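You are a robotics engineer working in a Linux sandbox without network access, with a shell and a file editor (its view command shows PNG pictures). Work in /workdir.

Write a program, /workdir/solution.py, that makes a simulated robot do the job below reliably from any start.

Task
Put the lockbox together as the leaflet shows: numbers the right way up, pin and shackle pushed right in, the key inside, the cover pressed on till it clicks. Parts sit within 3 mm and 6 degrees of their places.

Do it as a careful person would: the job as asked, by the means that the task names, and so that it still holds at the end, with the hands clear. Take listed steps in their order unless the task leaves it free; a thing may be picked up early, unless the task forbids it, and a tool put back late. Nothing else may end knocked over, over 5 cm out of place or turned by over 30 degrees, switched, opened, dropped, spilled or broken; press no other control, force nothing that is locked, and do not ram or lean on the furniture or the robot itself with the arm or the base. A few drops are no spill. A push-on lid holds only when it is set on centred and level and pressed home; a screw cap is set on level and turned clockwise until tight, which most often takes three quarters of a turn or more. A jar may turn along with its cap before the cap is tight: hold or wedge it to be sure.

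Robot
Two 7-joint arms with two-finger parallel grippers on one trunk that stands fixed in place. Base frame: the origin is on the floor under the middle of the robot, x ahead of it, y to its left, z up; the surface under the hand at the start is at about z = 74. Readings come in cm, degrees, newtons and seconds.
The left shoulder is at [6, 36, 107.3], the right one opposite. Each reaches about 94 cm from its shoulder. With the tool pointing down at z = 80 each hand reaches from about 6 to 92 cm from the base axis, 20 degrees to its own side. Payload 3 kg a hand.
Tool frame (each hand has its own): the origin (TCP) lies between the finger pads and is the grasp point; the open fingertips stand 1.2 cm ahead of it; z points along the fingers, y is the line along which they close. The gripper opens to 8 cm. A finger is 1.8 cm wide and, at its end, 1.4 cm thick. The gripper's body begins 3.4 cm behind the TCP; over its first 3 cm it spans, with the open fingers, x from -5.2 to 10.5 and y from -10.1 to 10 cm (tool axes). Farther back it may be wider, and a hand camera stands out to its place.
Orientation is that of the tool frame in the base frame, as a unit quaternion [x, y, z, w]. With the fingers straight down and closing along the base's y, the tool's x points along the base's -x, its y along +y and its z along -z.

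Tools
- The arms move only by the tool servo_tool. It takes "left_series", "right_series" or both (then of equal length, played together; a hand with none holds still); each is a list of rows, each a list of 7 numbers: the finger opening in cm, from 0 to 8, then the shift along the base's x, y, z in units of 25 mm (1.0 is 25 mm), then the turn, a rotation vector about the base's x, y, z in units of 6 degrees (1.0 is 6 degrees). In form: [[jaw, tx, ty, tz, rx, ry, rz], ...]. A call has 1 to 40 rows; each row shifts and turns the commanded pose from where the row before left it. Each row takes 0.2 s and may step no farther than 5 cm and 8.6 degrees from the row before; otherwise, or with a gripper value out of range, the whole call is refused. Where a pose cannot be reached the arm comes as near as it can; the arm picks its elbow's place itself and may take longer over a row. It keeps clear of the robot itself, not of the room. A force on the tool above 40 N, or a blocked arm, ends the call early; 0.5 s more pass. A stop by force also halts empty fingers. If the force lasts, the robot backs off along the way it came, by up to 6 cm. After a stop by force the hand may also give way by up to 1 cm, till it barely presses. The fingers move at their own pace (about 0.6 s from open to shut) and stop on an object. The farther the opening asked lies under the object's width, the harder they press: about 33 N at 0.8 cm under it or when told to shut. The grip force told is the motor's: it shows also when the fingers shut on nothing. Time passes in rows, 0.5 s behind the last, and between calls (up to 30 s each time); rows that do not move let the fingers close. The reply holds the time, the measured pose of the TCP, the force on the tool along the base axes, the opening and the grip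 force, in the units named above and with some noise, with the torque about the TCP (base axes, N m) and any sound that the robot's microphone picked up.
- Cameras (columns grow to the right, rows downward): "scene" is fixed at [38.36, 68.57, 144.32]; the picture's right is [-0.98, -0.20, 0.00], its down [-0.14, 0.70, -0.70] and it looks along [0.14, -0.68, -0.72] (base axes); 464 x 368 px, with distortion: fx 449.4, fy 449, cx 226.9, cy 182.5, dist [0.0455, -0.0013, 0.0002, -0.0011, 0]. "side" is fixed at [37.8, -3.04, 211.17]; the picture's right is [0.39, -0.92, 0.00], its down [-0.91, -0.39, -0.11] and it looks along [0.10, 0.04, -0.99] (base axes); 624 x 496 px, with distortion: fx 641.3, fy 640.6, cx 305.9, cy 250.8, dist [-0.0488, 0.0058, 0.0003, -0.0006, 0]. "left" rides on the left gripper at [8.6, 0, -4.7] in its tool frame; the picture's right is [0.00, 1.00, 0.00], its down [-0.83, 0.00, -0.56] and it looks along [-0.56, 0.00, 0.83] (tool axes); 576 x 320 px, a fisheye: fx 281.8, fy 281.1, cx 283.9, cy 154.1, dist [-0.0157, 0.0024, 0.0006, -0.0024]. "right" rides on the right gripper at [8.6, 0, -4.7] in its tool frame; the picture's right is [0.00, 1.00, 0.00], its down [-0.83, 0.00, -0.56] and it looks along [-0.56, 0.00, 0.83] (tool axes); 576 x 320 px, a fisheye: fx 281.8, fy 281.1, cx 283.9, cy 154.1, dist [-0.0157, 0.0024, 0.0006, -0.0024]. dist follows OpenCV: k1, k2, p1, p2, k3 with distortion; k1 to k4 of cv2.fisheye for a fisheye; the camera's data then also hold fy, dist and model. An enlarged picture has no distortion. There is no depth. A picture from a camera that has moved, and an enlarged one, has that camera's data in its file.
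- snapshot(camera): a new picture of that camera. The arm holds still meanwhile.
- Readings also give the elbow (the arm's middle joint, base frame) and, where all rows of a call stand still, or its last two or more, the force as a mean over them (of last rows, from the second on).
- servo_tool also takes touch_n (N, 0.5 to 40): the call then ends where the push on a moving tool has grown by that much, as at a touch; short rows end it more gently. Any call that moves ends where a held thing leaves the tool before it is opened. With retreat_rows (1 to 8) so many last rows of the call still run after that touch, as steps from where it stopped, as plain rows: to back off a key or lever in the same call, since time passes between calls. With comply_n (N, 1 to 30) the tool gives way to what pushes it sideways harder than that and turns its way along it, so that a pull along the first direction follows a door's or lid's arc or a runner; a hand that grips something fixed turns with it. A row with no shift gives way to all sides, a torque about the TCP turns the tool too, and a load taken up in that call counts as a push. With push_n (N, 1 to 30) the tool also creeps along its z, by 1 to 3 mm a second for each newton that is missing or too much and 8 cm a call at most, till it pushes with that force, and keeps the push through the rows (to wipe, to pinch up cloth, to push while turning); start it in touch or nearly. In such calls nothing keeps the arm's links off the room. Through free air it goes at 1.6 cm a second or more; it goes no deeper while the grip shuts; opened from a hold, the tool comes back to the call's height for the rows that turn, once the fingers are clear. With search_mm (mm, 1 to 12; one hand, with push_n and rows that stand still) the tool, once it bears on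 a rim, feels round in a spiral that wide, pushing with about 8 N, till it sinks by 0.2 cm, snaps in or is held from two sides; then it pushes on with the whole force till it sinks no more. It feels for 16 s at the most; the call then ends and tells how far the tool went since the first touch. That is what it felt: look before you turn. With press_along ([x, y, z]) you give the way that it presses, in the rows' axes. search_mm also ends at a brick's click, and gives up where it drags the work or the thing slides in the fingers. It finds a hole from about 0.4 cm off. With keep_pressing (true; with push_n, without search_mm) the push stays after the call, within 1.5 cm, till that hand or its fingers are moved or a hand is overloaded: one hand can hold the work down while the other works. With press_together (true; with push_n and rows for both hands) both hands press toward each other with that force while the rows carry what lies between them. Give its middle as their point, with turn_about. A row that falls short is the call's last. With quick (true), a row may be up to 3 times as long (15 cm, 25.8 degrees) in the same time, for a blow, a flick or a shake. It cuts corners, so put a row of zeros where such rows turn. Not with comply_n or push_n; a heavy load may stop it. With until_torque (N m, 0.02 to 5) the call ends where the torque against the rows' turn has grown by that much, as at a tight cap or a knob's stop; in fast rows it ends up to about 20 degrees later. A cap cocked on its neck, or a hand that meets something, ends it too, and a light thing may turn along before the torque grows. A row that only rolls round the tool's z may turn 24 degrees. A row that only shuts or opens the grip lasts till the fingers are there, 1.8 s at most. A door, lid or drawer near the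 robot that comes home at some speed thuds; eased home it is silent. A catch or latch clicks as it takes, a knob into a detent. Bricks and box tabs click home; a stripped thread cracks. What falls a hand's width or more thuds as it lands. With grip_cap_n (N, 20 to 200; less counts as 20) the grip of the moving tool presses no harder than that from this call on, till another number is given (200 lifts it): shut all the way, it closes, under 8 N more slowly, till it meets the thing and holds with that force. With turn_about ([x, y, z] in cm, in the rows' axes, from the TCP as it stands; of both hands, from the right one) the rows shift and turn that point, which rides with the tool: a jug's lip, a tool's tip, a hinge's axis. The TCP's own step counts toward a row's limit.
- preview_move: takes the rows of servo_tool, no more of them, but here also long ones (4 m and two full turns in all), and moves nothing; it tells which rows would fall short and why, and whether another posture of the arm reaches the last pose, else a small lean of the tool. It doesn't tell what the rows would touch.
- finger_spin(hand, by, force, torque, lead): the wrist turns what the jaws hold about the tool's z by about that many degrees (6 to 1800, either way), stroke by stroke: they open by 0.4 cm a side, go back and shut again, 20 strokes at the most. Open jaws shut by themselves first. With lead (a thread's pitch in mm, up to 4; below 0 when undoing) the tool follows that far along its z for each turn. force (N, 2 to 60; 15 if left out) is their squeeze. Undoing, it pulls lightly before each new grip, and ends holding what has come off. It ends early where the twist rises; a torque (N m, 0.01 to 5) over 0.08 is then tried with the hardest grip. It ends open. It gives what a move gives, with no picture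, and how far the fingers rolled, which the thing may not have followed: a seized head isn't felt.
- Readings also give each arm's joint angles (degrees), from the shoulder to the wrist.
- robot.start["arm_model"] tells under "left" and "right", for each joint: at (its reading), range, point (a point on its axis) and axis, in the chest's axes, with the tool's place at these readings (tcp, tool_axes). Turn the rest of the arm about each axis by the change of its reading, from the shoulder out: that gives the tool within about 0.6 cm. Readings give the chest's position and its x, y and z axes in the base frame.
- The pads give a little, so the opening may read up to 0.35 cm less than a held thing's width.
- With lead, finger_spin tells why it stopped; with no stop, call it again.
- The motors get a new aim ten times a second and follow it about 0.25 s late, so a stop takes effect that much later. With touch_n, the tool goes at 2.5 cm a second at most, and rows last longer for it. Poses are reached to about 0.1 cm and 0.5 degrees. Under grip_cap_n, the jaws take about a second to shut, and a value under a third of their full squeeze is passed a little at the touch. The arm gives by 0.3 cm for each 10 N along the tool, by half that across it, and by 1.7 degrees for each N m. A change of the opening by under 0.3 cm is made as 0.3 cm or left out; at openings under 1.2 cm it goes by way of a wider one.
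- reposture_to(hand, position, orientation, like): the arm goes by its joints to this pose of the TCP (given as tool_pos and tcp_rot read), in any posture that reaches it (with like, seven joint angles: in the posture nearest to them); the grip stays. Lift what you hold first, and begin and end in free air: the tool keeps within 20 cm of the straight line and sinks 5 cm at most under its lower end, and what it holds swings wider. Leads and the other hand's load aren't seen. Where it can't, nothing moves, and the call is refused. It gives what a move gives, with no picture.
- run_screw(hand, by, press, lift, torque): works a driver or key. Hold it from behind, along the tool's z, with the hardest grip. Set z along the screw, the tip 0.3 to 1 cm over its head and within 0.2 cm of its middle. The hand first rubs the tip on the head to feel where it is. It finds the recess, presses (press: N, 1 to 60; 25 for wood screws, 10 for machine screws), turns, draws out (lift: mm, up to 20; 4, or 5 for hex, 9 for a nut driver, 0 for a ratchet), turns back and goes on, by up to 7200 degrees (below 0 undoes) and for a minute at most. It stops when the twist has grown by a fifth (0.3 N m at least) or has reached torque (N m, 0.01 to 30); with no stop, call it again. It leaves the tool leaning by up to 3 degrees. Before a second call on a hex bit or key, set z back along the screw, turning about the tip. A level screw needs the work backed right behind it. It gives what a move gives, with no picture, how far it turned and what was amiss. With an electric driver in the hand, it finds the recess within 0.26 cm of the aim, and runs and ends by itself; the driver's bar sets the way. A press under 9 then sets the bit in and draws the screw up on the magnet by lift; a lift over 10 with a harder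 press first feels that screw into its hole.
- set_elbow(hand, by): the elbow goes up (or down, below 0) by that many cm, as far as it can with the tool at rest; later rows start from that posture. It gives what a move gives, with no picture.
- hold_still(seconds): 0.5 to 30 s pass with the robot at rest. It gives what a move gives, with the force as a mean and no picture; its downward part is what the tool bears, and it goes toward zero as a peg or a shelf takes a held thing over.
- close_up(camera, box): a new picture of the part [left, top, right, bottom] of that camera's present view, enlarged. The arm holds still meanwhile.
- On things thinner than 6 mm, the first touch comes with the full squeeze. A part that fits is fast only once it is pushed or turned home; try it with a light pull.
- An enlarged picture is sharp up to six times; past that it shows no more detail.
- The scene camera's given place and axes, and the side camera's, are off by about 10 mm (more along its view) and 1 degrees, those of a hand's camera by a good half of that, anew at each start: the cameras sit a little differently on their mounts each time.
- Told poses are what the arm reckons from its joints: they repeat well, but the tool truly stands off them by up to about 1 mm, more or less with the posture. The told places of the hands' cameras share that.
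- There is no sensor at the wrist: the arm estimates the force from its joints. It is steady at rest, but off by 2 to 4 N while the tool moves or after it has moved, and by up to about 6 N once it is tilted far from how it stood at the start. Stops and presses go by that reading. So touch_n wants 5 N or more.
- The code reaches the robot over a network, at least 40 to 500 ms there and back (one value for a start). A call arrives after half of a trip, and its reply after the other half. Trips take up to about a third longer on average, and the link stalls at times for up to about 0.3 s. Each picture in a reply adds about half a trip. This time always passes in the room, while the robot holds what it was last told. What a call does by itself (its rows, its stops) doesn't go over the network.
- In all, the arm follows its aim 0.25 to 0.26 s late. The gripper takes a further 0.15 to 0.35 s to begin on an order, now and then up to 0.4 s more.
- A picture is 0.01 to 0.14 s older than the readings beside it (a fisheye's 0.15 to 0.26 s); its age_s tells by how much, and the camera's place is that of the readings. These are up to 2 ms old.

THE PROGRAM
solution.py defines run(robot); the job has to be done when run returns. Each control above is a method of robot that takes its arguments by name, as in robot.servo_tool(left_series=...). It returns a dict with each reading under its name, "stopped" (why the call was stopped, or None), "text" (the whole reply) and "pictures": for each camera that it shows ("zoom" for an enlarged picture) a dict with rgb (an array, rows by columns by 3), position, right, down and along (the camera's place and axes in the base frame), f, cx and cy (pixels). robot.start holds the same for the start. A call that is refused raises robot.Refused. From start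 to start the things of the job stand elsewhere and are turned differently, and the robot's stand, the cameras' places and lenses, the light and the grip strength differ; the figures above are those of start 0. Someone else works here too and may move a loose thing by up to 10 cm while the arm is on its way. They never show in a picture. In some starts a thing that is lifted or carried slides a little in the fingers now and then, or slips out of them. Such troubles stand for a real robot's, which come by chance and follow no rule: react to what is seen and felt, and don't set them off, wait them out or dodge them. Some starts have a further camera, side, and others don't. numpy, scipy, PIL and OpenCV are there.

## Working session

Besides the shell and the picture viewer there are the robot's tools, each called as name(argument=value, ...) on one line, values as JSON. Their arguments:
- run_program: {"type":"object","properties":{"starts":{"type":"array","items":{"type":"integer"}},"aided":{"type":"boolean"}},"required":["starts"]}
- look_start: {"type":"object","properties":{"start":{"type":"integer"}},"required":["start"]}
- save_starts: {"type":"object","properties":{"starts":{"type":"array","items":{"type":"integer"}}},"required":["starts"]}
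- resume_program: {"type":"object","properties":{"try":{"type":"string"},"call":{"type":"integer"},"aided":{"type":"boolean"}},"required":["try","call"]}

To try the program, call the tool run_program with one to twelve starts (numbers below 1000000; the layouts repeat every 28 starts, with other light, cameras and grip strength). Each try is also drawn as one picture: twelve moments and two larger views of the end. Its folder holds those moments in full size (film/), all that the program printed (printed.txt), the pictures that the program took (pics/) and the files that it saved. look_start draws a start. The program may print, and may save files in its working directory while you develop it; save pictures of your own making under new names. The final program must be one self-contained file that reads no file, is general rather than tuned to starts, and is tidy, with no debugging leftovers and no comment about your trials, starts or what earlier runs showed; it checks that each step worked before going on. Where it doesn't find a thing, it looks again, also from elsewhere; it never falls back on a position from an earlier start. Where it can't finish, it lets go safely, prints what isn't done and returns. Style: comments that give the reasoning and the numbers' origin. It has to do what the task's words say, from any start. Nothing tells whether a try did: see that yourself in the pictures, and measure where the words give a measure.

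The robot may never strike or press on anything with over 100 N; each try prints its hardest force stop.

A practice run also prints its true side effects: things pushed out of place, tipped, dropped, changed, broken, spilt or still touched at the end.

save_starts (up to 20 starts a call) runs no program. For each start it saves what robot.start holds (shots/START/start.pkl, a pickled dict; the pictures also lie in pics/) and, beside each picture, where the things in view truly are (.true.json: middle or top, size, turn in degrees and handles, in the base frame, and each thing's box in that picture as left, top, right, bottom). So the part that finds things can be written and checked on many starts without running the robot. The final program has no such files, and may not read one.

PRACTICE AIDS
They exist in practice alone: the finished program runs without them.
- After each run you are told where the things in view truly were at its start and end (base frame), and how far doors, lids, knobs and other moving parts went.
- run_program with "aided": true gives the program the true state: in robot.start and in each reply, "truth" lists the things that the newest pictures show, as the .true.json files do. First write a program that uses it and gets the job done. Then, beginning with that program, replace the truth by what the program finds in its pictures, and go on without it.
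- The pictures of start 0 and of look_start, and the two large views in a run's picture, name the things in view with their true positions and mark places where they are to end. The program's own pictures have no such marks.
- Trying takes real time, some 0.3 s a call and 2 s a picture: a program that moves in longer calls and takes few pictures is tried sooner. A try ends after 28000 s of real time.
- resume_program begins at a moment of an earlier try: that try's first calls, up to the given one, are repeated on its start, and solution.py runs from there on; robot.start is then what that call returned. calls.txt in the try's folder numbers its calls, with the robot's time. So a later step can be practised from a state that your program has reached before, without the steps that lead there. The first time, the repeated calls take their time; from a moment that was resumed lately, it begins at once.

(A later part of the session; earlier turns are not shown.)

```bash
cd /workdir && ls && cat src/10_geom.py src/20_view.py
```

```text
__pycache__
base.py
build.sh
c1.py
c2.py
c3.py
c4.py
d1.py
d2.py
d3.py
d4.py
d5.py
d6.py
dev.py
exp.py
exp_a.py
exp_b.py
exp_c.py
exp_d.py
exp_e.py
exp_f.py
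geo0.py
lay.py
m0.py
m1.py
m2.py
m3.py
m4.py
m5.py
m6.py
mont.py
pics
runs
s1.py
s2.py
s3.py
shots
solution.py
src
start0
v
xlib.py
import functools
import math
from collections import namedtuple

import cv2
import numpy as np
from scipy import ndimage
from scipy.spatial.transform import Rotation

# ---------------------------------------------------------------------------
# Poses: 4 x 4 matrices, cm and degrees
# ---------------------------------------------------------------------------

X, Y, Z = np.eye(3)


def unit(v):
    v = np.asarray(v, float)
    return v / np.maximum(np.linalg.norm(v, axis=-1, keepdims=True), 1e-12)


def pose(place=(0, 0, 0), axes=np.eye(3)):
    T = np.eye(4)
    T[:3, :3], T[:3, 3] = axes, place
    return T


def shift(x, y, z):
    return pose((x, y, z))


def turn(axis, degrees=1.0):
    return pose(axes=Rotation.from_rotvec(np.asarray(axis, float) * degrees, degrees=True).as_matrix())


def inverse(T):
    return pose(-T[:3, :3].T @ T[:3, 3], T[:3, :3].T)


def carry(T, points):
    return np.asarray(points, float) @ T[:3, :3].T + T[:3, 3]


def rotation_vector(T):
    return Rotation.from_matrix(T[:3, :3]).as_rotvec(degrees=True)


def as_pose(six):
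    """Pose from a shift (cm) and a rotation vector (degrees)."""
    return pose(six[:3]) @ turn(six[3:])


def as_six(T):
    return np.r_[T[:3, 3], rotation_vector(T)]


def yaw_of(T):
    return math.degrees(math.atan2(T[1, 0], T[0, 0]))


def gap(A, B):
    """Distance and angle between two poses."""
    return np.linalg.norm(A[:3, 3] - B[:3, 3]), np.linalg.norm(rotation_vector(inverse(A) @ B))


def between(A, B, share):
    """The pose that lies this share of the straight way from A to B."""
    return pose(A[:3, 3] + share * (B[:3, 3] - A[:3, 3]),
                (turn(rotation_vector(B @ inverse(A)), share) @ A)[:3, :3])


def raised(T, by):
    return shift(0, 0, by) @ T


# ---------------------------------------------------------------------------
# Pictures, and fitting a part's edges to them
# ---------------------------------------------------------------------------

# A hand's camera in its tool's frame, as the robot tells it; it truly sits some millimetres off.
MOUNT = shift(8.58, 0, -4.765) @ turn(Y, -34.2) @ turn(Z, 90)


class View:
    """An enlarged (hence undistorted) picture and the pose of its camera."""

    def __init__(self, picture, correction=np.eye(4)):
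        self.rgb = picture["rgb"]
        self.f, self.centre = picture["f"], np.array([picture["cx"], picture["cy"]])
        u, _, vt = np.linalg.svd(np.array([picture["right"], picture["down"], picture["along"]]).T)
        self.told = pose(picture["position"], u @ vt)
        self.camera = self.told @ correction
        self.tool = self.told @ inverse(MOUNT)
        self.channels = {}

    @property
    def eye(self):
        return self.camera[:3, 3]

    def project(self, points):
        seen = carry(inverse(self.camera), points)
        return seen[..., :2] / np.maximum(seen[..., 2:], 1e-3) * self.f + self.centre

    def rays(self, pixels):
        flat = (np.asarray(pixels, float) - self.centre) / self.f
        return unit(np.concatenate([flat, np.ones_like(flat[..., :1])], -1) @ self.camera[:3, :3].T)

    def on_level(self, pixels, z):
        rays = self.rays(pixels)
        return self.eye + rays * ((z - self.eye[2]) / rays[..., 2:])

    def channel(self, name):
        """A picture in which the part is dark. Logarithms make a step independent of the light."""
        if name not in self.channels:
            logs = np.log(cv2.GaussianBlur(self.rgb.astype(np.float32), (0, 0), 0.9) + 20)
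            self.channels[name] = logs @ np.float32(CHANNELS[name])
        return self.channels[name]

    def slopes(self, name, sigma):
        """A channel's slopes, downward and across, after a blur of about sigma pixels."""
        sigma = 1.2 ** round(math.log(max(sigma, 1.0), 1.2))
        if (name, sigma) not in self.channels:
            self.channels[name, sigma] = np.gradient(cv2.GaussianBlur(self.channel(name), (0, 0), sigma) * sigma)
        return self.channels[name, sigma]

    def holds(self, pixels):
        return ((pixels >= 0) & (pixels <= np.subtract(self.rgb.shape[1::-1], 1))).all(-1)

    def sample(self, image, pixels):
        return ndimage.map_coordinates(image, [pixels[..., 1], pixels[..., 0]], order=1, cval=np.nan)


# Weights of log red, green and blue.
CHANNELS = {"grey": (1 / 3, 1 / 3, 1 / 3), "slate": (1.3, 0.0, -0.3), "brass": (-0.4, -0.6, 1.0),
            "steel": (1.0, 0.0, -1.0), "warm": (-1.0, 0.0, 1.0), "red": (-1.0, 1.0, 0.0)}

# Samples of a part's edges: points, their tangents, and vectors toward the darker side
# (zero where either side may be the darker one).
Edges = namedtuple("Edges", "points along inward")


def join(*edges):
    return Edges(*(np.concatenate(column) for column in zip(*edges)))


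def select(edges, keep):
    return Edges(*(column[keep] for column in edges))


def line(a, b, inward, spacing=0.25):
    a, b = np.array(a, float), np.array(b, float)
    length = np.linalg.norm(b - a)
    # The ends are left out: the picture is blurred round a corner.
    margin = min(0.12 / length, 0.2)
    shares = np.linspace(margin, 1 - margin, max(3, int(length / spacing)))[:, None]
    ones = np.ones_like(shares)
    return Edges(a + shares * (b - a), ones * (b - a) / length, ones * np.asarray(inward, float))


def opening(x0, x1, y0, y1, z, dark=1.0):
    """The rim of a rectangular opening in a level face."""
    return join(line((x0, y0, z), (x1, y0, z), Y * dark), line((x0, y1, z), (x1, y1, z), -Y * dark),
                line((x0, y0, z), (x0, y1, z), X * dark), line((x1, y0, z), (x1, y1, z), -X * dark))


def box_outline(low, high, eye):
    """The edges of a dark box at which a face that the eye sees meets one that it doesn't."""
    corners = np.array([low, high], float)
    seen = np.array([eye < corners[0], eye > corners[1]])
    found = []
    for k in range(3):
        i, j = (k + 1) % 3, (k + 2) % 3
        for side_i, side_j in np.ndindex(2, 2):
            if seen[side_i, i] != seen[side_j, j]:
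                ends = corners.copy()
                ends[:, i], ends[:, j] = corners[side_i, i], corners[side_j, j]
                found.append(line(*ends, corners.mean(0) - ends.mean(0)))
    return join(*found)


def rod_outline(axis, along, radius, eye, dark=1.0):
    """Both outlines of a round rod, given points on its axis and its direction there."""
    along = np.broadcast_to(along, axis.shape)
    sight = eye - axis
    sight -= along * (sight * along).sum(1, keepdims=True)
    lean = radius / np.linalg.norm(sight, axis=1, keepdims=True)
    sides = [unit(sight) * lean + sign * np.cross(along, unit(sight)) * np.sqrt(1 - lean ** 2)
             for sign in (1, -1)]
    return join(*(Edges(axis + radius * side, along, -side * dark) for side in sides))


def ring(x, radius, count=48):
    """A circle round the x axis; inward points to its middle."""
    angle = np.linspace(0, 2 * np.pi, count, endpoint=False)[:, None]
    out = np.cos(angle) * Y + np.sin(angle) * Z
    return Edges(x * X + radius * out, np.cross(X, out), -out)


def placed(T, edges):
    return Edges(carry(T, edges.points), edges.along @ T[:3, :3].T, edges.inward @ T[:3, :3].T)


def facing(edges, eye):
    """How squarely the eye looks at the outer side of each edge, from -1 to 1."""
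    return -(unit(eye - edges.points) * edges.inward).sum(1)


def behind_box(points, eye, low, high):
    """Which points a box hides from the eye."""
    way = eye - points
    way = np.where(abs(way) < 1e-9, 1e-9, way)
    a, b = (np.asarray(low) - points) / way, (np.asarray(high) - points) / way
    enter, leave = np.minimum(a, b).max(-1), np.maximum(a, b).min(-1)
    return (enter < leave) & (leave > 0) & (enter < 1)


Trace = namedtuple("Trace", "points pixels normals signed")


def trace(model, T, view, screens):
    """Where a model's visible edges lie in a view; screens are posed boxes that hide things."""
    edges = model(carry(inverse(T), view.eye))
    points = carry(T, edges.points)
    shown = np.ones(len(points), bool)
    for S, low, high in screens:
        shown &= ~behind_box(carry(inverse(S), points), carry(inverse(S), view.eye), low, high)
    edges, points = select(edges, shown), points[shown]
    pixels = view.project(points)
    normals = unit(view.project(carry(T, edges.points + 0.01 * edges.along)) - pixels)[:, ::-1] * (1, -1)
    darker = (normals * (view.project(carry(T, edges.points + 0.01 * edges.inward)) - pixels)).sum(1)
    return Trace(points, pixels, normals * np.where(darker > 0, -1, 1)[:, None], edges.inward.any(1))


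def find_edges(view, channel, traced, reach):
    """For each traced point: how many pixels along its normal the best edge lies, and its slope."""
    steps = np.arange(-reach - 2, reach + 3)
    tangents = traced.normals[:, ::-1] * (1, -1)
    grid = (traced.pixels[:, None, None] + traced.normals[:, None, None] * steps[:, None, None]
            + tangents[:, None, None] * np.array([-3, -1.5, 0, 1.5, 3])[:, None])
    profile = view.sample(view.channel(channel), grid).mean(2)
    slope = (profile[:, 2:] - profile[:, :-2]) / 2
    inside = np.isfinite(slope).all(1)
    slope = np.nan_to_num(np.where(traced.signed[:, None], slope, abs(slope)))
    a, b, c = slope[:, :-2], slope[:, 1:-1], slope[:, 2:]
    # The root keeps a strong edge farther off from outbidding a clear one close by.
    merit = np.sqrt(np.maximum(b, 0)) * ((b >= a) & (b >= c)) * (1 - 0.6 * (steps[2:-2] / reach) ** 2)
    rows, best = np.arange(len(merit)), merit.argmax(1)
    a, b, c = a[rows, best], b[rows, best], c[rows, best]
    offset = steps[2:-2][best] + np.clip(0.5 * (a - c) / np.minimum(a - 2 * b + c, -1e-9), -0.5, 0.5)
    return offset, np.where(merit[rows, best] > 0, b, 0), inside


FAINTEST_EDGE = 0.012  # slope of the log picture per pixel; the grain stays under half of this

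Fit = namedtuple("Fit", "T score information", defaults=[None])


def fit(models, T, views, spread, channel="grey", reach=0.3, screens=(), prior=None):
    """Moves a part's pose T till its edges lie on those of the views.

    models gives the part's edges for an eye (one for all views, or one each). spread tells how far
    the part may be from the prior, along and about its own axes. reach (cm) is how far off an edge
    is looked for at first. The score is the share of the edges in view that were found in place.
    """
    models = models if isinstance(models, list) else [models] * len(views)
    prior = T if prior is None else prior
    stiffness = np.diag(1 / np.asarray(spread, float) ** 2)
    for share in (1, 1, 0.7, 0.5, 0.3, 0.15, 0, 0):
        rows, misses, trusts, widths, count = [], [], [], [], 0
        for model, view in zip(models, views):
            traced = trace(model, T, view, screens)
            seen = carry(inverse(view.camera), traced.points)
            if not len(seen):
                continue
            pixels = int(np.clip(share * reach * view.f / max(np.median(seen[:, 2]), 1), 3, 60))
            offset, slope, inside = find_edges(view, channel, traced, pixels)
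            # How an edge's pixel moves along its normal when its point moves, in the part's axes.
            pull = np.c_[traced.normals, -(traced.normals * seen[:, :2]).sum(1) / seen[:, 2]]
            pull = (pull * view.f / seen[:, 2:]) @ (inverse(T) @ view.camera)[:3, :3].T
            lever = np.cross(carry(inverse(T), traced.points), pull) * math.radians(1)
            good = inside & (slope > FAINTEST_EDGE)
            count += inside.sum()
            rows.append(np.c_[pull, lever][good])
            misses.append(offset[good])
            trusts.append(np.minimum(slope[good] / (3 * FAINTEST_EDGE), 1))
            widths.append(np.full(good.sum(), pixels / 3))
        if count < 12:
            return Fit(T, 0.0)
        rows, misses, trusts, widths = (np.concatenate(v) for v in (rows, misses, trusts, widths))
        step, away = np.zeros(6), as_six(inverse(prior) @ T)
        for _ in range(6):
            weights = trusts / (1 + ((misses - rows @ step) / widths) ** 2) ** 2 / (2 * widths) ** 2
            information = rows.T @ (rows * weights[:, None]) + stiffness
            step = np.linalg.solve(information, rows.T @ (misses * weights) - stiffness @ away)
        T = T @ as_pose(step)
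        score = (abs(misses - rows @ step) < 1.5).sum() / count
    return Fit(T, score, information)


def merits(models, T, views, moves, channel="grey", blur=0.15, screens=()):
    """For each pose T @ move: how well the part's edges meet the blurred edges of the views (-1 to 1)."""
    models = models if isinstance(models, list) else [models] * len(views)
    poses, merit = T @ moves, np.zeros(len(moves))
    for model, view in zip(models, views):
        traced = trace(model, T, view, screens)
        keep = slice(None, None, 1 + len(traced.points) // 120)
        own = carry(inverse(T), traced.points[keep])
        down, across = view.slopes(channel, blur * view.f / np.linalg.norm(view.eye - T[:3, 3]))
        for first in range(0, len(poses), 4000):
            batch = poses[first:first + 4000]
            pixels = np.rint(view.project(own @ batch[:, :3, :3].transpose(0, 2, 1) + batch[:, None, :3, 3]))
            inside = view.holds(pixels)
            u, v = np.where(inside[..., None], pixels, 0).astype(int).transpose(2, 0, 1)
            slope = across[v, u] * traced.normals[keep, 0] + down[v, u] * traced.normals[keep, 1]
            slope = np.where(traced.signed[keep], slope, abs(slope))
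            # Saturating the slope counts edges rather than their contrast.
            merit[first:first + 4000] += (np.tanh(slope / 0.12) * inside).sum(1) / max(len(own), 1)
    return merit / len(views)


def search(models, T, views, moves, channel="grey", blur=0.15, screens=()):
    merit = merits(models, T, views, moves, channel, blur, screens)
    return Fit(T @ moves[merit.argmax()], merit.max())


def grid(*ranges):
    """All poses with each of the six numbers taken from its range, given as (half width, step)."""
    axes = [np.arange(-round(r[0] / r[1]), round(r[0] / r[1]) + 1) * r[1] if r else [0] for r in ranges]
    six = np.stack(np.meshgrid(*axes, indexing="ij"), -1).reshape(-1, 6).astype(float)
    moves = np.tile(np.eye(4), (len(six), 1, 1))
    moves[:, :3, :3] = Rotation.from_rotvec(six[:, 3:], degrees=True).as_matrix()
    moves[:, :3, 3] = six[:, :3]
    return moves
```

```bash
cd /workdir && cat src/30_parts.py src/40_arm.py
```

```text
# ---------------------------------------------------------------------------
# The parts' shapes (cm), measured in enlarged pictures. In the finished box all their frames
# lie as the case's does: x toward the pin's head, y toward the shackle, z up.
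# ---------------------------------------------------------------------------

# edges: eye -> Edges, in the part's frame. low, high: the box round it. home: its place in the case.
Part = namedtuple("Part", "name edges channel low high home")

AXLE = np.array([0.0, 0.2, -0.89])  # on the line of the pin; the case's origin is the middle of its top
CRADLES = (-1.8, 0.0, 1.8)
LEAFLET_SLOPE = 60.0
LEG = 2.21  # the shackle's legs and their holes lie this far from the middle


def case_edges(eye):
    """The outline (without the feet), and the rims of key pocket, wheel compartment and slot."""
    return join(box_outline((-3.9, -7.2, -3.63), (3.9, 7.2, 0), eye), opening(-3.2, 3.2, -6.7, -3.51, 0),
                opening(-3.29, 3.29, -3.0, 3.4, 0), opening(-3.29, 3.29, 3.93, 5.2, 0))


def wheel_edges(eye):
    """The white band's borders, and the black faces' outlines."""
    near = np.sign(eye[0])
    found = []
    for side in (1, -1):
        border = ring(side * 0.49, 1.595, 60)
        found.append(select(border._replace(inward=border.inward * 0 + side * X), facing(border, eye) > 0.25))
    front, back = ring(near * 0.595, 1.545, 60), ring(-near * 0.595, 1.545, 60)
    if abs(unit(eye)[0]) > 0.1:
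        found.append(select(front, facing(front, eye) < -0.15))
    return join(*found, select(back, facing(back, eye) > 0.25))


def pin_edges(eye):
    found = [rod_outline(np.linspace(-4.0, 2.3, 25)[:, None] * X, X, 0.233, eye),
             rod_outline(np.linspace(3.2, 4.35, 8)[:, None] * X, X, 0.62, eye),
             Edges(np.tile(-4.48 * X, (3, 1)), np.tile(unit(np.cross(X, eye)), (3, 1)), np.tile(X, (3, 1)))]
    for x, side in ((3.07, -1), (4.54, 1)):
        rim = ring(x, 0.62, 32)
        outline = facing(rim, eye) * np.sign(side * (x - eye[0])) > 0.2
        found.append(select(rim._replace(inward=rim.inward * 0 - side * X), outline))
    return join(*found)


def shackle_edges(eye):
    """The legs and the knobs at their ends. The bow mirrors the table and hardly shows."""
    found = []
    for x in (LEG, -LEG):
        found.append(rod_outline(x * X + np.linspace(-3.2, 1.35, 20)[:, None] * Y, Y, 0.39, eye))
        knob = np.array([x, -4.25, 0])
        sight = unit(eye - knob)
        ahead = unit(sight * sight[1] - Y)
        angle = np.radians(np.linspace(-80, 80, 9))[:, None]
        out = np.cos(angle) * ahead + np.sin(angle) * np.cross(ahead, sight)
        found.append(Edges(knob + 0.39 * out, np.cross(sight, out), -out))
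    return join(*found)


def key_edges(eye):
    """The red head, a square with round corners and 0.86 cm high under its bevels, and the blade."""
    found = []
    for quarter in range(4):
        side = join(line((1.26, -0.65, 0), (1.26, 0.65, 0), -X, 0.15),
                    placed(shift(0.65, 0.65, 0) @ turn(Y, -90), select(ring(0, 0.61, 16), slice(13, 16))))
        found.append(placed(shift(-1.56, 0, 0) @ turn(Z, 90 * quarter), side))
    head = join(*found)
    head = select(head, (head.points[:, 0] < -0.4) | (abs(head.points[:, 1]) > 0.5))
    head = head._replace(points=head.points - 0.43 * np.sign(facing(head, eye))[:, None] * Z)
    return join(head, line((0.3, -0.45, 0), (2.3, -0.45, 0), Y, 0.12), line((0.3, 0.35, 0), (2.3, 0.35, 0), -Y))


def cover_edges(eye):
    """The plate, its three windows and the straight strokes of the word KEYS."""
    top = 0.35
    found = [box_outline((-3.89, -7.2, 0), (3.89, 7.2, top), eye)]
    for x in CRADLES:
        # Of a window's wall that the eye sees, it is the lower edge that stands out.
        for side in (1, -1):
            wall = x + side * 0.76
            z = top * (side * (eye[0] - wall) > 0)
            found.append(line((wall, -1.34, z), (wall, 1.73, z), side * X))
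        z = top * (eye[1] > 1.73)
        found.append(line((x - 0.76, 1.73, z), (x + 0.76, 1.73, z), Y))
    for a, b, inward in (((-2.14, -5.82), (-2.14, -4.65), -X), ((-0.96, -5.82), (-0.96, -4.65), -X),
                         ((-0.96, -5.82), (-0.04, -5.82), -Y), ((-0.96, -4.65), (-0.04, -4.65), Y),
                         ((0.44, -5.82), (0.44, -5.35), -X), ((0.75, -5.82), (0.75, -5.35), X)):
        found.append(line((*a, top), (*b, top), inward, 0.11))
    return join(*found)


def leaflet_edges(eye):
    """The leaflet's lower edge and its three darkest drawings; the origin is under the middle of that edge."""
    found = [line((-21, 0.5, 0), (21, 0.5, 0), -Y, 1.5)]
    for drawing in (((-19.5, 18.6), (-12.1, 16.4), (-10.6, 19.1), (-10.6, 20.6), (-17.3, 22.6), (-19.6, 20)),
                    ((0.6, 6.5), (6.5, 4.9), (7.9, 7.3), (7.8, 9), (2.6, 10.3), (0.6, 8.4)),
                    ((10.5, 5.6), (16.9, 5.6), (16.9, 9.1), (10.5, 9.1))):
        outline = np.c_[drawing, np.zeros(len(drawing))]
        found += [line(a, b, np.cross(Z, b - a), 0.8) for a, b in zip(outline, np.roll(outline, -1, 0))]
    return placed(turn(X, LEAFLET_SLOPE), join(*found))


CASE = Part("case", case_edges, "slate", (-3.9, -7.2, -3.8), (3.9, 7.2, 0), np.eye(4))
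WHEEL = Part("wheel", wheel_edges, "grey", (-0.6, -1.55, -1.55), (0.6, 1.55, 1.55), pose(AXLE))
PIN = Part("pin", pin_edges, "brass", (-4.55, -0.65, -0.65), (4.55, 0.65, 0.65), pose(AXLE + 0.85 * X))
SHACKLE = Part("shackle", shackle_edges, "steel", (-2.65, -4.65, -0.4), (2.65, 4.5, 0.4), shift(0, 8.36, -1.82))
KEY = Part("key", key_edges, "warm", (-2.8, -1.3, -0.5), (2.8, 1.3, 0.5), shift(0, -5.1, -1.25))
COVER = Part("cover", cover_edges, "slate", (-3.9, -7.2, -1.5), (3.9, 7.2, 1.55), np.eye(4))
LEAFLET = Part("leaflet", leaflet_edges, "grey", (-21, 0, 0), (21, 19.5, 26.5), None)


def corners(T, low, high, margin=0.0):
    ends = np.array([np.subtract(low, margin), np.add(high, margin)])
    return carry(T, [ends[index, range(3)] for index in np.ndindex(2, 2, 2)])


def pad_edges(width):
    """The black finger pads' edges on the camera's side, in the tool's frame."""
    found = []
    for side in (1, -1):
        def corner(x, y, z):
            return x, side * (width / 2 + y), z
        found += [line(corner(0.93, 0.2, 0.957), corner(0.93, 0.935, 0.957), -Z, 0.06),
                  line(corner(0.93, 0.935, 0.957), corner(0.93, 0.935, -0.595), -side * Y, 0.1),
                  line(corner(0.93, 0.805, -0.595), corner(-0.76, 0.805, -0.595), -side * Y, 0.1),
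                  line(corner(-0.76, 0.805, -0.595), corner(-0.76, 0.2, -0.595), X, 0.06)]
    return lambda eye: join(*found)


TIP = 1.27  # the fingertips touch things this far ahead of the TCP
# The hand's body, its camera, the box at its back and the wrist, in the tool's frame.
HAND_BOXES = (((-3.1, -10.1, -10), (3.1, 10.1, -3.4)), ((3, -1.6, -9), (10.6, 1.6, -4.4)),
              ((-5.3, -3, -8.2), (-3, 3, -4.6)), ((-4.6, -4.6, -22), (4.6, 4.6, -10)))


def finger_boxes(width):
    """Both fingers at an opening: 1.8 by 1.45 cm at the end, and thicker toward the hand."""
    return [((-half, min(ys), back), (half, max(ys), front))
            for half, thick, back, front in ((0.9, 1.45, -0.6, TIP), (1.0, 2.0, -1.8, -0.6), (1.1, 2.7, -3.4, -1.8))
            for ys in (np.array([width / 2, width / 2 + thick]) * side for side in (1, -1))]


def skin(boxes, spacing):
    """Points all over the faces of some boxes."""
    points = []
    for low, high in boxes:
        axes = [np.linspace(a, b, 2 + int((b - a) / spacing)) for a, b in zip(low, high)]
        for k in range(3):
            faces = axes[:k] + [axes[k][[0, -1]]] + axes[k + 1:]
            points.append(np.stack(np.meshgrid(*faces), -1).reshape(-1, 3))
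    return np.concatenate(points)


@functools.cache
def hand_points(width):
    return np.r_[skin(finger_boxes(width), 0.6), skin(HAND_BOXES, 1.4)]


# ---------------------------------------------------------------------------
# One arm and its camera
# ---------------------------------------------------------------------------

DOWN = turn(Y, 180)  # fingers down, closing along the base's y, camera on the robot's side
ROW_CM, ROW_DEGREES, MOST_ROWS = 2.5, 6.0, 40  # units and length of a servo_tool call


class Trouble(Exception):
    """A step did not go as it should."""


def hand_pose(place, yaw, pitch=0.0):
    """Fingers down, turned by yaw; a positive pitch leans the wrist away from the camera's side."""
    return pose(place) @ turn(Z, yaw) @ turn(Y, pitch) @ DOWN


def lean_and_yaw(T):
    """Splits a tool's orientation into a lean from the vertical and a turn about it."""
    axis = np.cross(-Z, T[:3, 2])
    lean = unit(axis) * math.degrees(math.atan2(np.linalg.norm(axis), -T[2, 2]))
    return lean, yaw_of(turn(lean, -1) @ T @ DOWN)


class Arm:
    def __init__(self, robot, name):
        self.robot, self.name = robot, name
        self.side = 1 if name == "left" else -1
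        start = robot.start
        self.shoulder = np.add(start["chest position"], start["arm_model"][name]["point"][0])
        self.lens = start["pictures"][name]
        self.correction = np.eye(4)  # from the camera's told pose to its true one
        # The camera's told pose has more digits than the tool's, so it is the one that counts,
        # and the tool's readings are set off to agree with it.
        self.offset = np.zeros(3)
        self.read(start)
        self.offset = View(self.lens).tool[:3, 3] - self.T[:3, 3]
        self.read(start)
        self.jaw = float(np.clip(self.width, 0, 8))

    def read(self, reply):
        mine = {key[len(self.name) + 1:]: v for key, v in reply.items() if key.startswith(self.name + "_")}
        self.T = pose(mine["tool_pos"] + self.offset, Rotation.from_quat(mine["tcp_rot"]).as_matrix())
        self.width, self.force = mine["width"], np.array(mine["force"])
        self.reply = reply

    # --- moving

    def wind(self, T):
        """About where the last joint stands at a pose; it goes from -119 to 209 on this scale."""
        x, y = T[:2, 3] - self.shoulder[:2]
        return (self.side * (math.degrees(math.atan2(y, x)) - lean_and_yaw(T)[1]) + 135) % 360 - 135

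    def stretch(self, T):
        """Distance from the shoulder to the wrist, which lies 21 cm behind the TCP and 8.8 cm aside."""
        flange = T[:3, 3] - 21 * T[:3, 2] - self.shoulder
        return np.linalg.norm(flange - 8.8 * unit(flange - T[:3, 2] * (flange @ T[:3, 2])))

    def comfortable(self, T):
        # Upper arm and forearm are 71.9 cm long together.
        return -107 < self.wind(T) < 197 and 24 < self.stretch(T) < 70.5

    def path(self, A, B, step):
        """Poses along the straight way from A to B, turning the way that the last joint allows."""
        (lean_a, yaw_a), (lean_b, yaw_b) = lean_and_yaw(A), lean_and_yaw(B)
        rough = self.side * (self.wind(A) - self.wind(B))
        spin = (yaw_b - yaw_a - rough + 180) % 360 - 180 + rough
        count = max(1, math.ceil(gap(A, B)[0] / step),
                    math.ceil((abs(spin) + np.linalg.norm(lean_b - lean_a)) / min(8.0, 4 * step)))
        return [pose(A[:3, 3] + s * (B[:3, 3] - A[:3, 3])) @ turn(lean_a + s * (lean_b - lean_a))
                @ turn(Z, yaw_a + s * spin) @ DOWN for s in np.arange(1, count + 1) / count]

    def through(self, goals, step):
        poses = [self.T]
        for goal in goals:
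            poses += self.path(poses[-1], goal, step)
        return poses

    def rows(self, poses):
        return [[self.jaw, *((B[:3, 3] - A[:3, 3]) / ROW_CM).tolist(),
                 *(rotation_vector(B @ inverse(A)) / ROW_DEGREES).tolist()]
                for A, B in zip(poses, poses[1:])]

    def reaches(self, *goals):
        """Whether the robot expects to get through these poses, the other arm standing as it does."""
        poses = self.through(goals, 4.0)
        poses = poses[:-1:math.ceil(len(poses) / (MOST_ROWS - 1))] + poses[-1:]
        try:
            return "fall short" not in self.robot.preview_move(**{self.name + "_series": self.rows(poses)})["text"]
        except self.robot.Refused:
            return False

    def send(self, rows, **options):
        """Runs the rows and tells why they were stopped, if they were."""
        for first in range(0, len(rows), MOST_ROWS):
            series = {self.name + "_series": rows[first:first + MOST_ROWS]}
            self.read(self.robot.servo_tool(**series, **options))
            if self.reply["stopped"]:
                break
        return self.reply["stopped"]

    def move(self, *goals, step=4.0, **options):
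        # The still row at the end lets the arm catch up before it is read.
        return self.send(self.rows(self.through(goals, step) + [goals[-1]]), **options)

    def go(self, *goals, step=4.0):
        """Moves through free air and ends exactly at the last goal."""
        stopped = self.move(*goals, step=step)
        for _ in range(2):
            distance, angle = gap(self.T, goals[-1])
            if stopped or (distance < 0.05 and angle < 0.3):
                break
            stopped = self.move(goals[-1], step=min(step, 1.0))
        if stopped or gap(self.T, goals[-1])[0] > 0.5:
            raise Trouble(f"the {self.name} hand didn't get where it was sent ({stopped or 'out of reach'})")

    def set_jaw(self, width, **options):
        self.jaw = float(width)
        self.send(self.rows([self.T] * 3), **options)

    # --- looking

    def look(self, points):
        """An enlarged picture that shows these points, as far as the camera sees them."""
        seen = carry(inverse(self.T @ MOUNT @ self.correction), points)
        off_axis = np.arctan2(np.linalg.norm(seen[:, :2], axis=1), seen[:, 2])
        pixels = unit(seen[:, :2]) * off_axis[:, None] * self.lens["f"] + (self.lens["cx"], self.lens["cy"])
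        size = np.array(self.lens["rgb"].shape[1::-1])
        # An enlargement is sharp up to six times, so a smaller box gains nothing.
        half = np.clip(np.ptp(pixels, axis=0) / 2, size[0] / 12, 170)
        half = np.minimum(half, size / 2)
        middle = np.clip((pixels.min(0) + pixels.max(0)) / 2, half, size - half)
        return self.look_in(np.r_[middle - half, middle + half])

    def look_in(self, box):
        reply = self.robot.close_up(camera=self.name, box=[int(v) for v in box])
        view = View(reply["pictures"]["zoom"], self.correction)
        self.T = view.tool
        return view

    def calibrate(self):
        """Finds the camera's true place in the hand from the finger pads, seen at two openings."""
        views, models, pads = [], [], None
        for width in (8.0, 2.5):
            self.set_jaw(width)
            for side in (1, -1):
                view = self.look(corners(self.T @ shift(0, side * (width / 2 + 0.6), 0), -np.ones(3), np.ones(3), 0.7))
                view.camera = MOUNT
                views.append(view)
                models.append(pad_edges(self.width))
        rough = search(models, np.eye(4), views, grid((1.8, 0.15), (1.5, 0.15), (1.8, 0.15), 0, 0, 0), blur=0.12).T
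        pads = fit(models, rough, views, (1, 1, 1, 0.6, 0.6, 0.6), reach=0.15)
        pads = fit(models, pads.T, views, (1, 1, 1, 0.6, 0.6, 0.6), reach=0.05, prior=rough)
        self.correction = inverse(pads.T @ MOUNT) @ MOUNT
        return pads.score

    def aimed(self, target, distance, yaw, pitch=0.0):
        """The tool's pose that has the target in the middle of the picture."""
        T = hand_pose((0, 0, 0), yaw, pitch)
        return pose(target - carry(T @ MOUNT, Z * distance)) @ T
```

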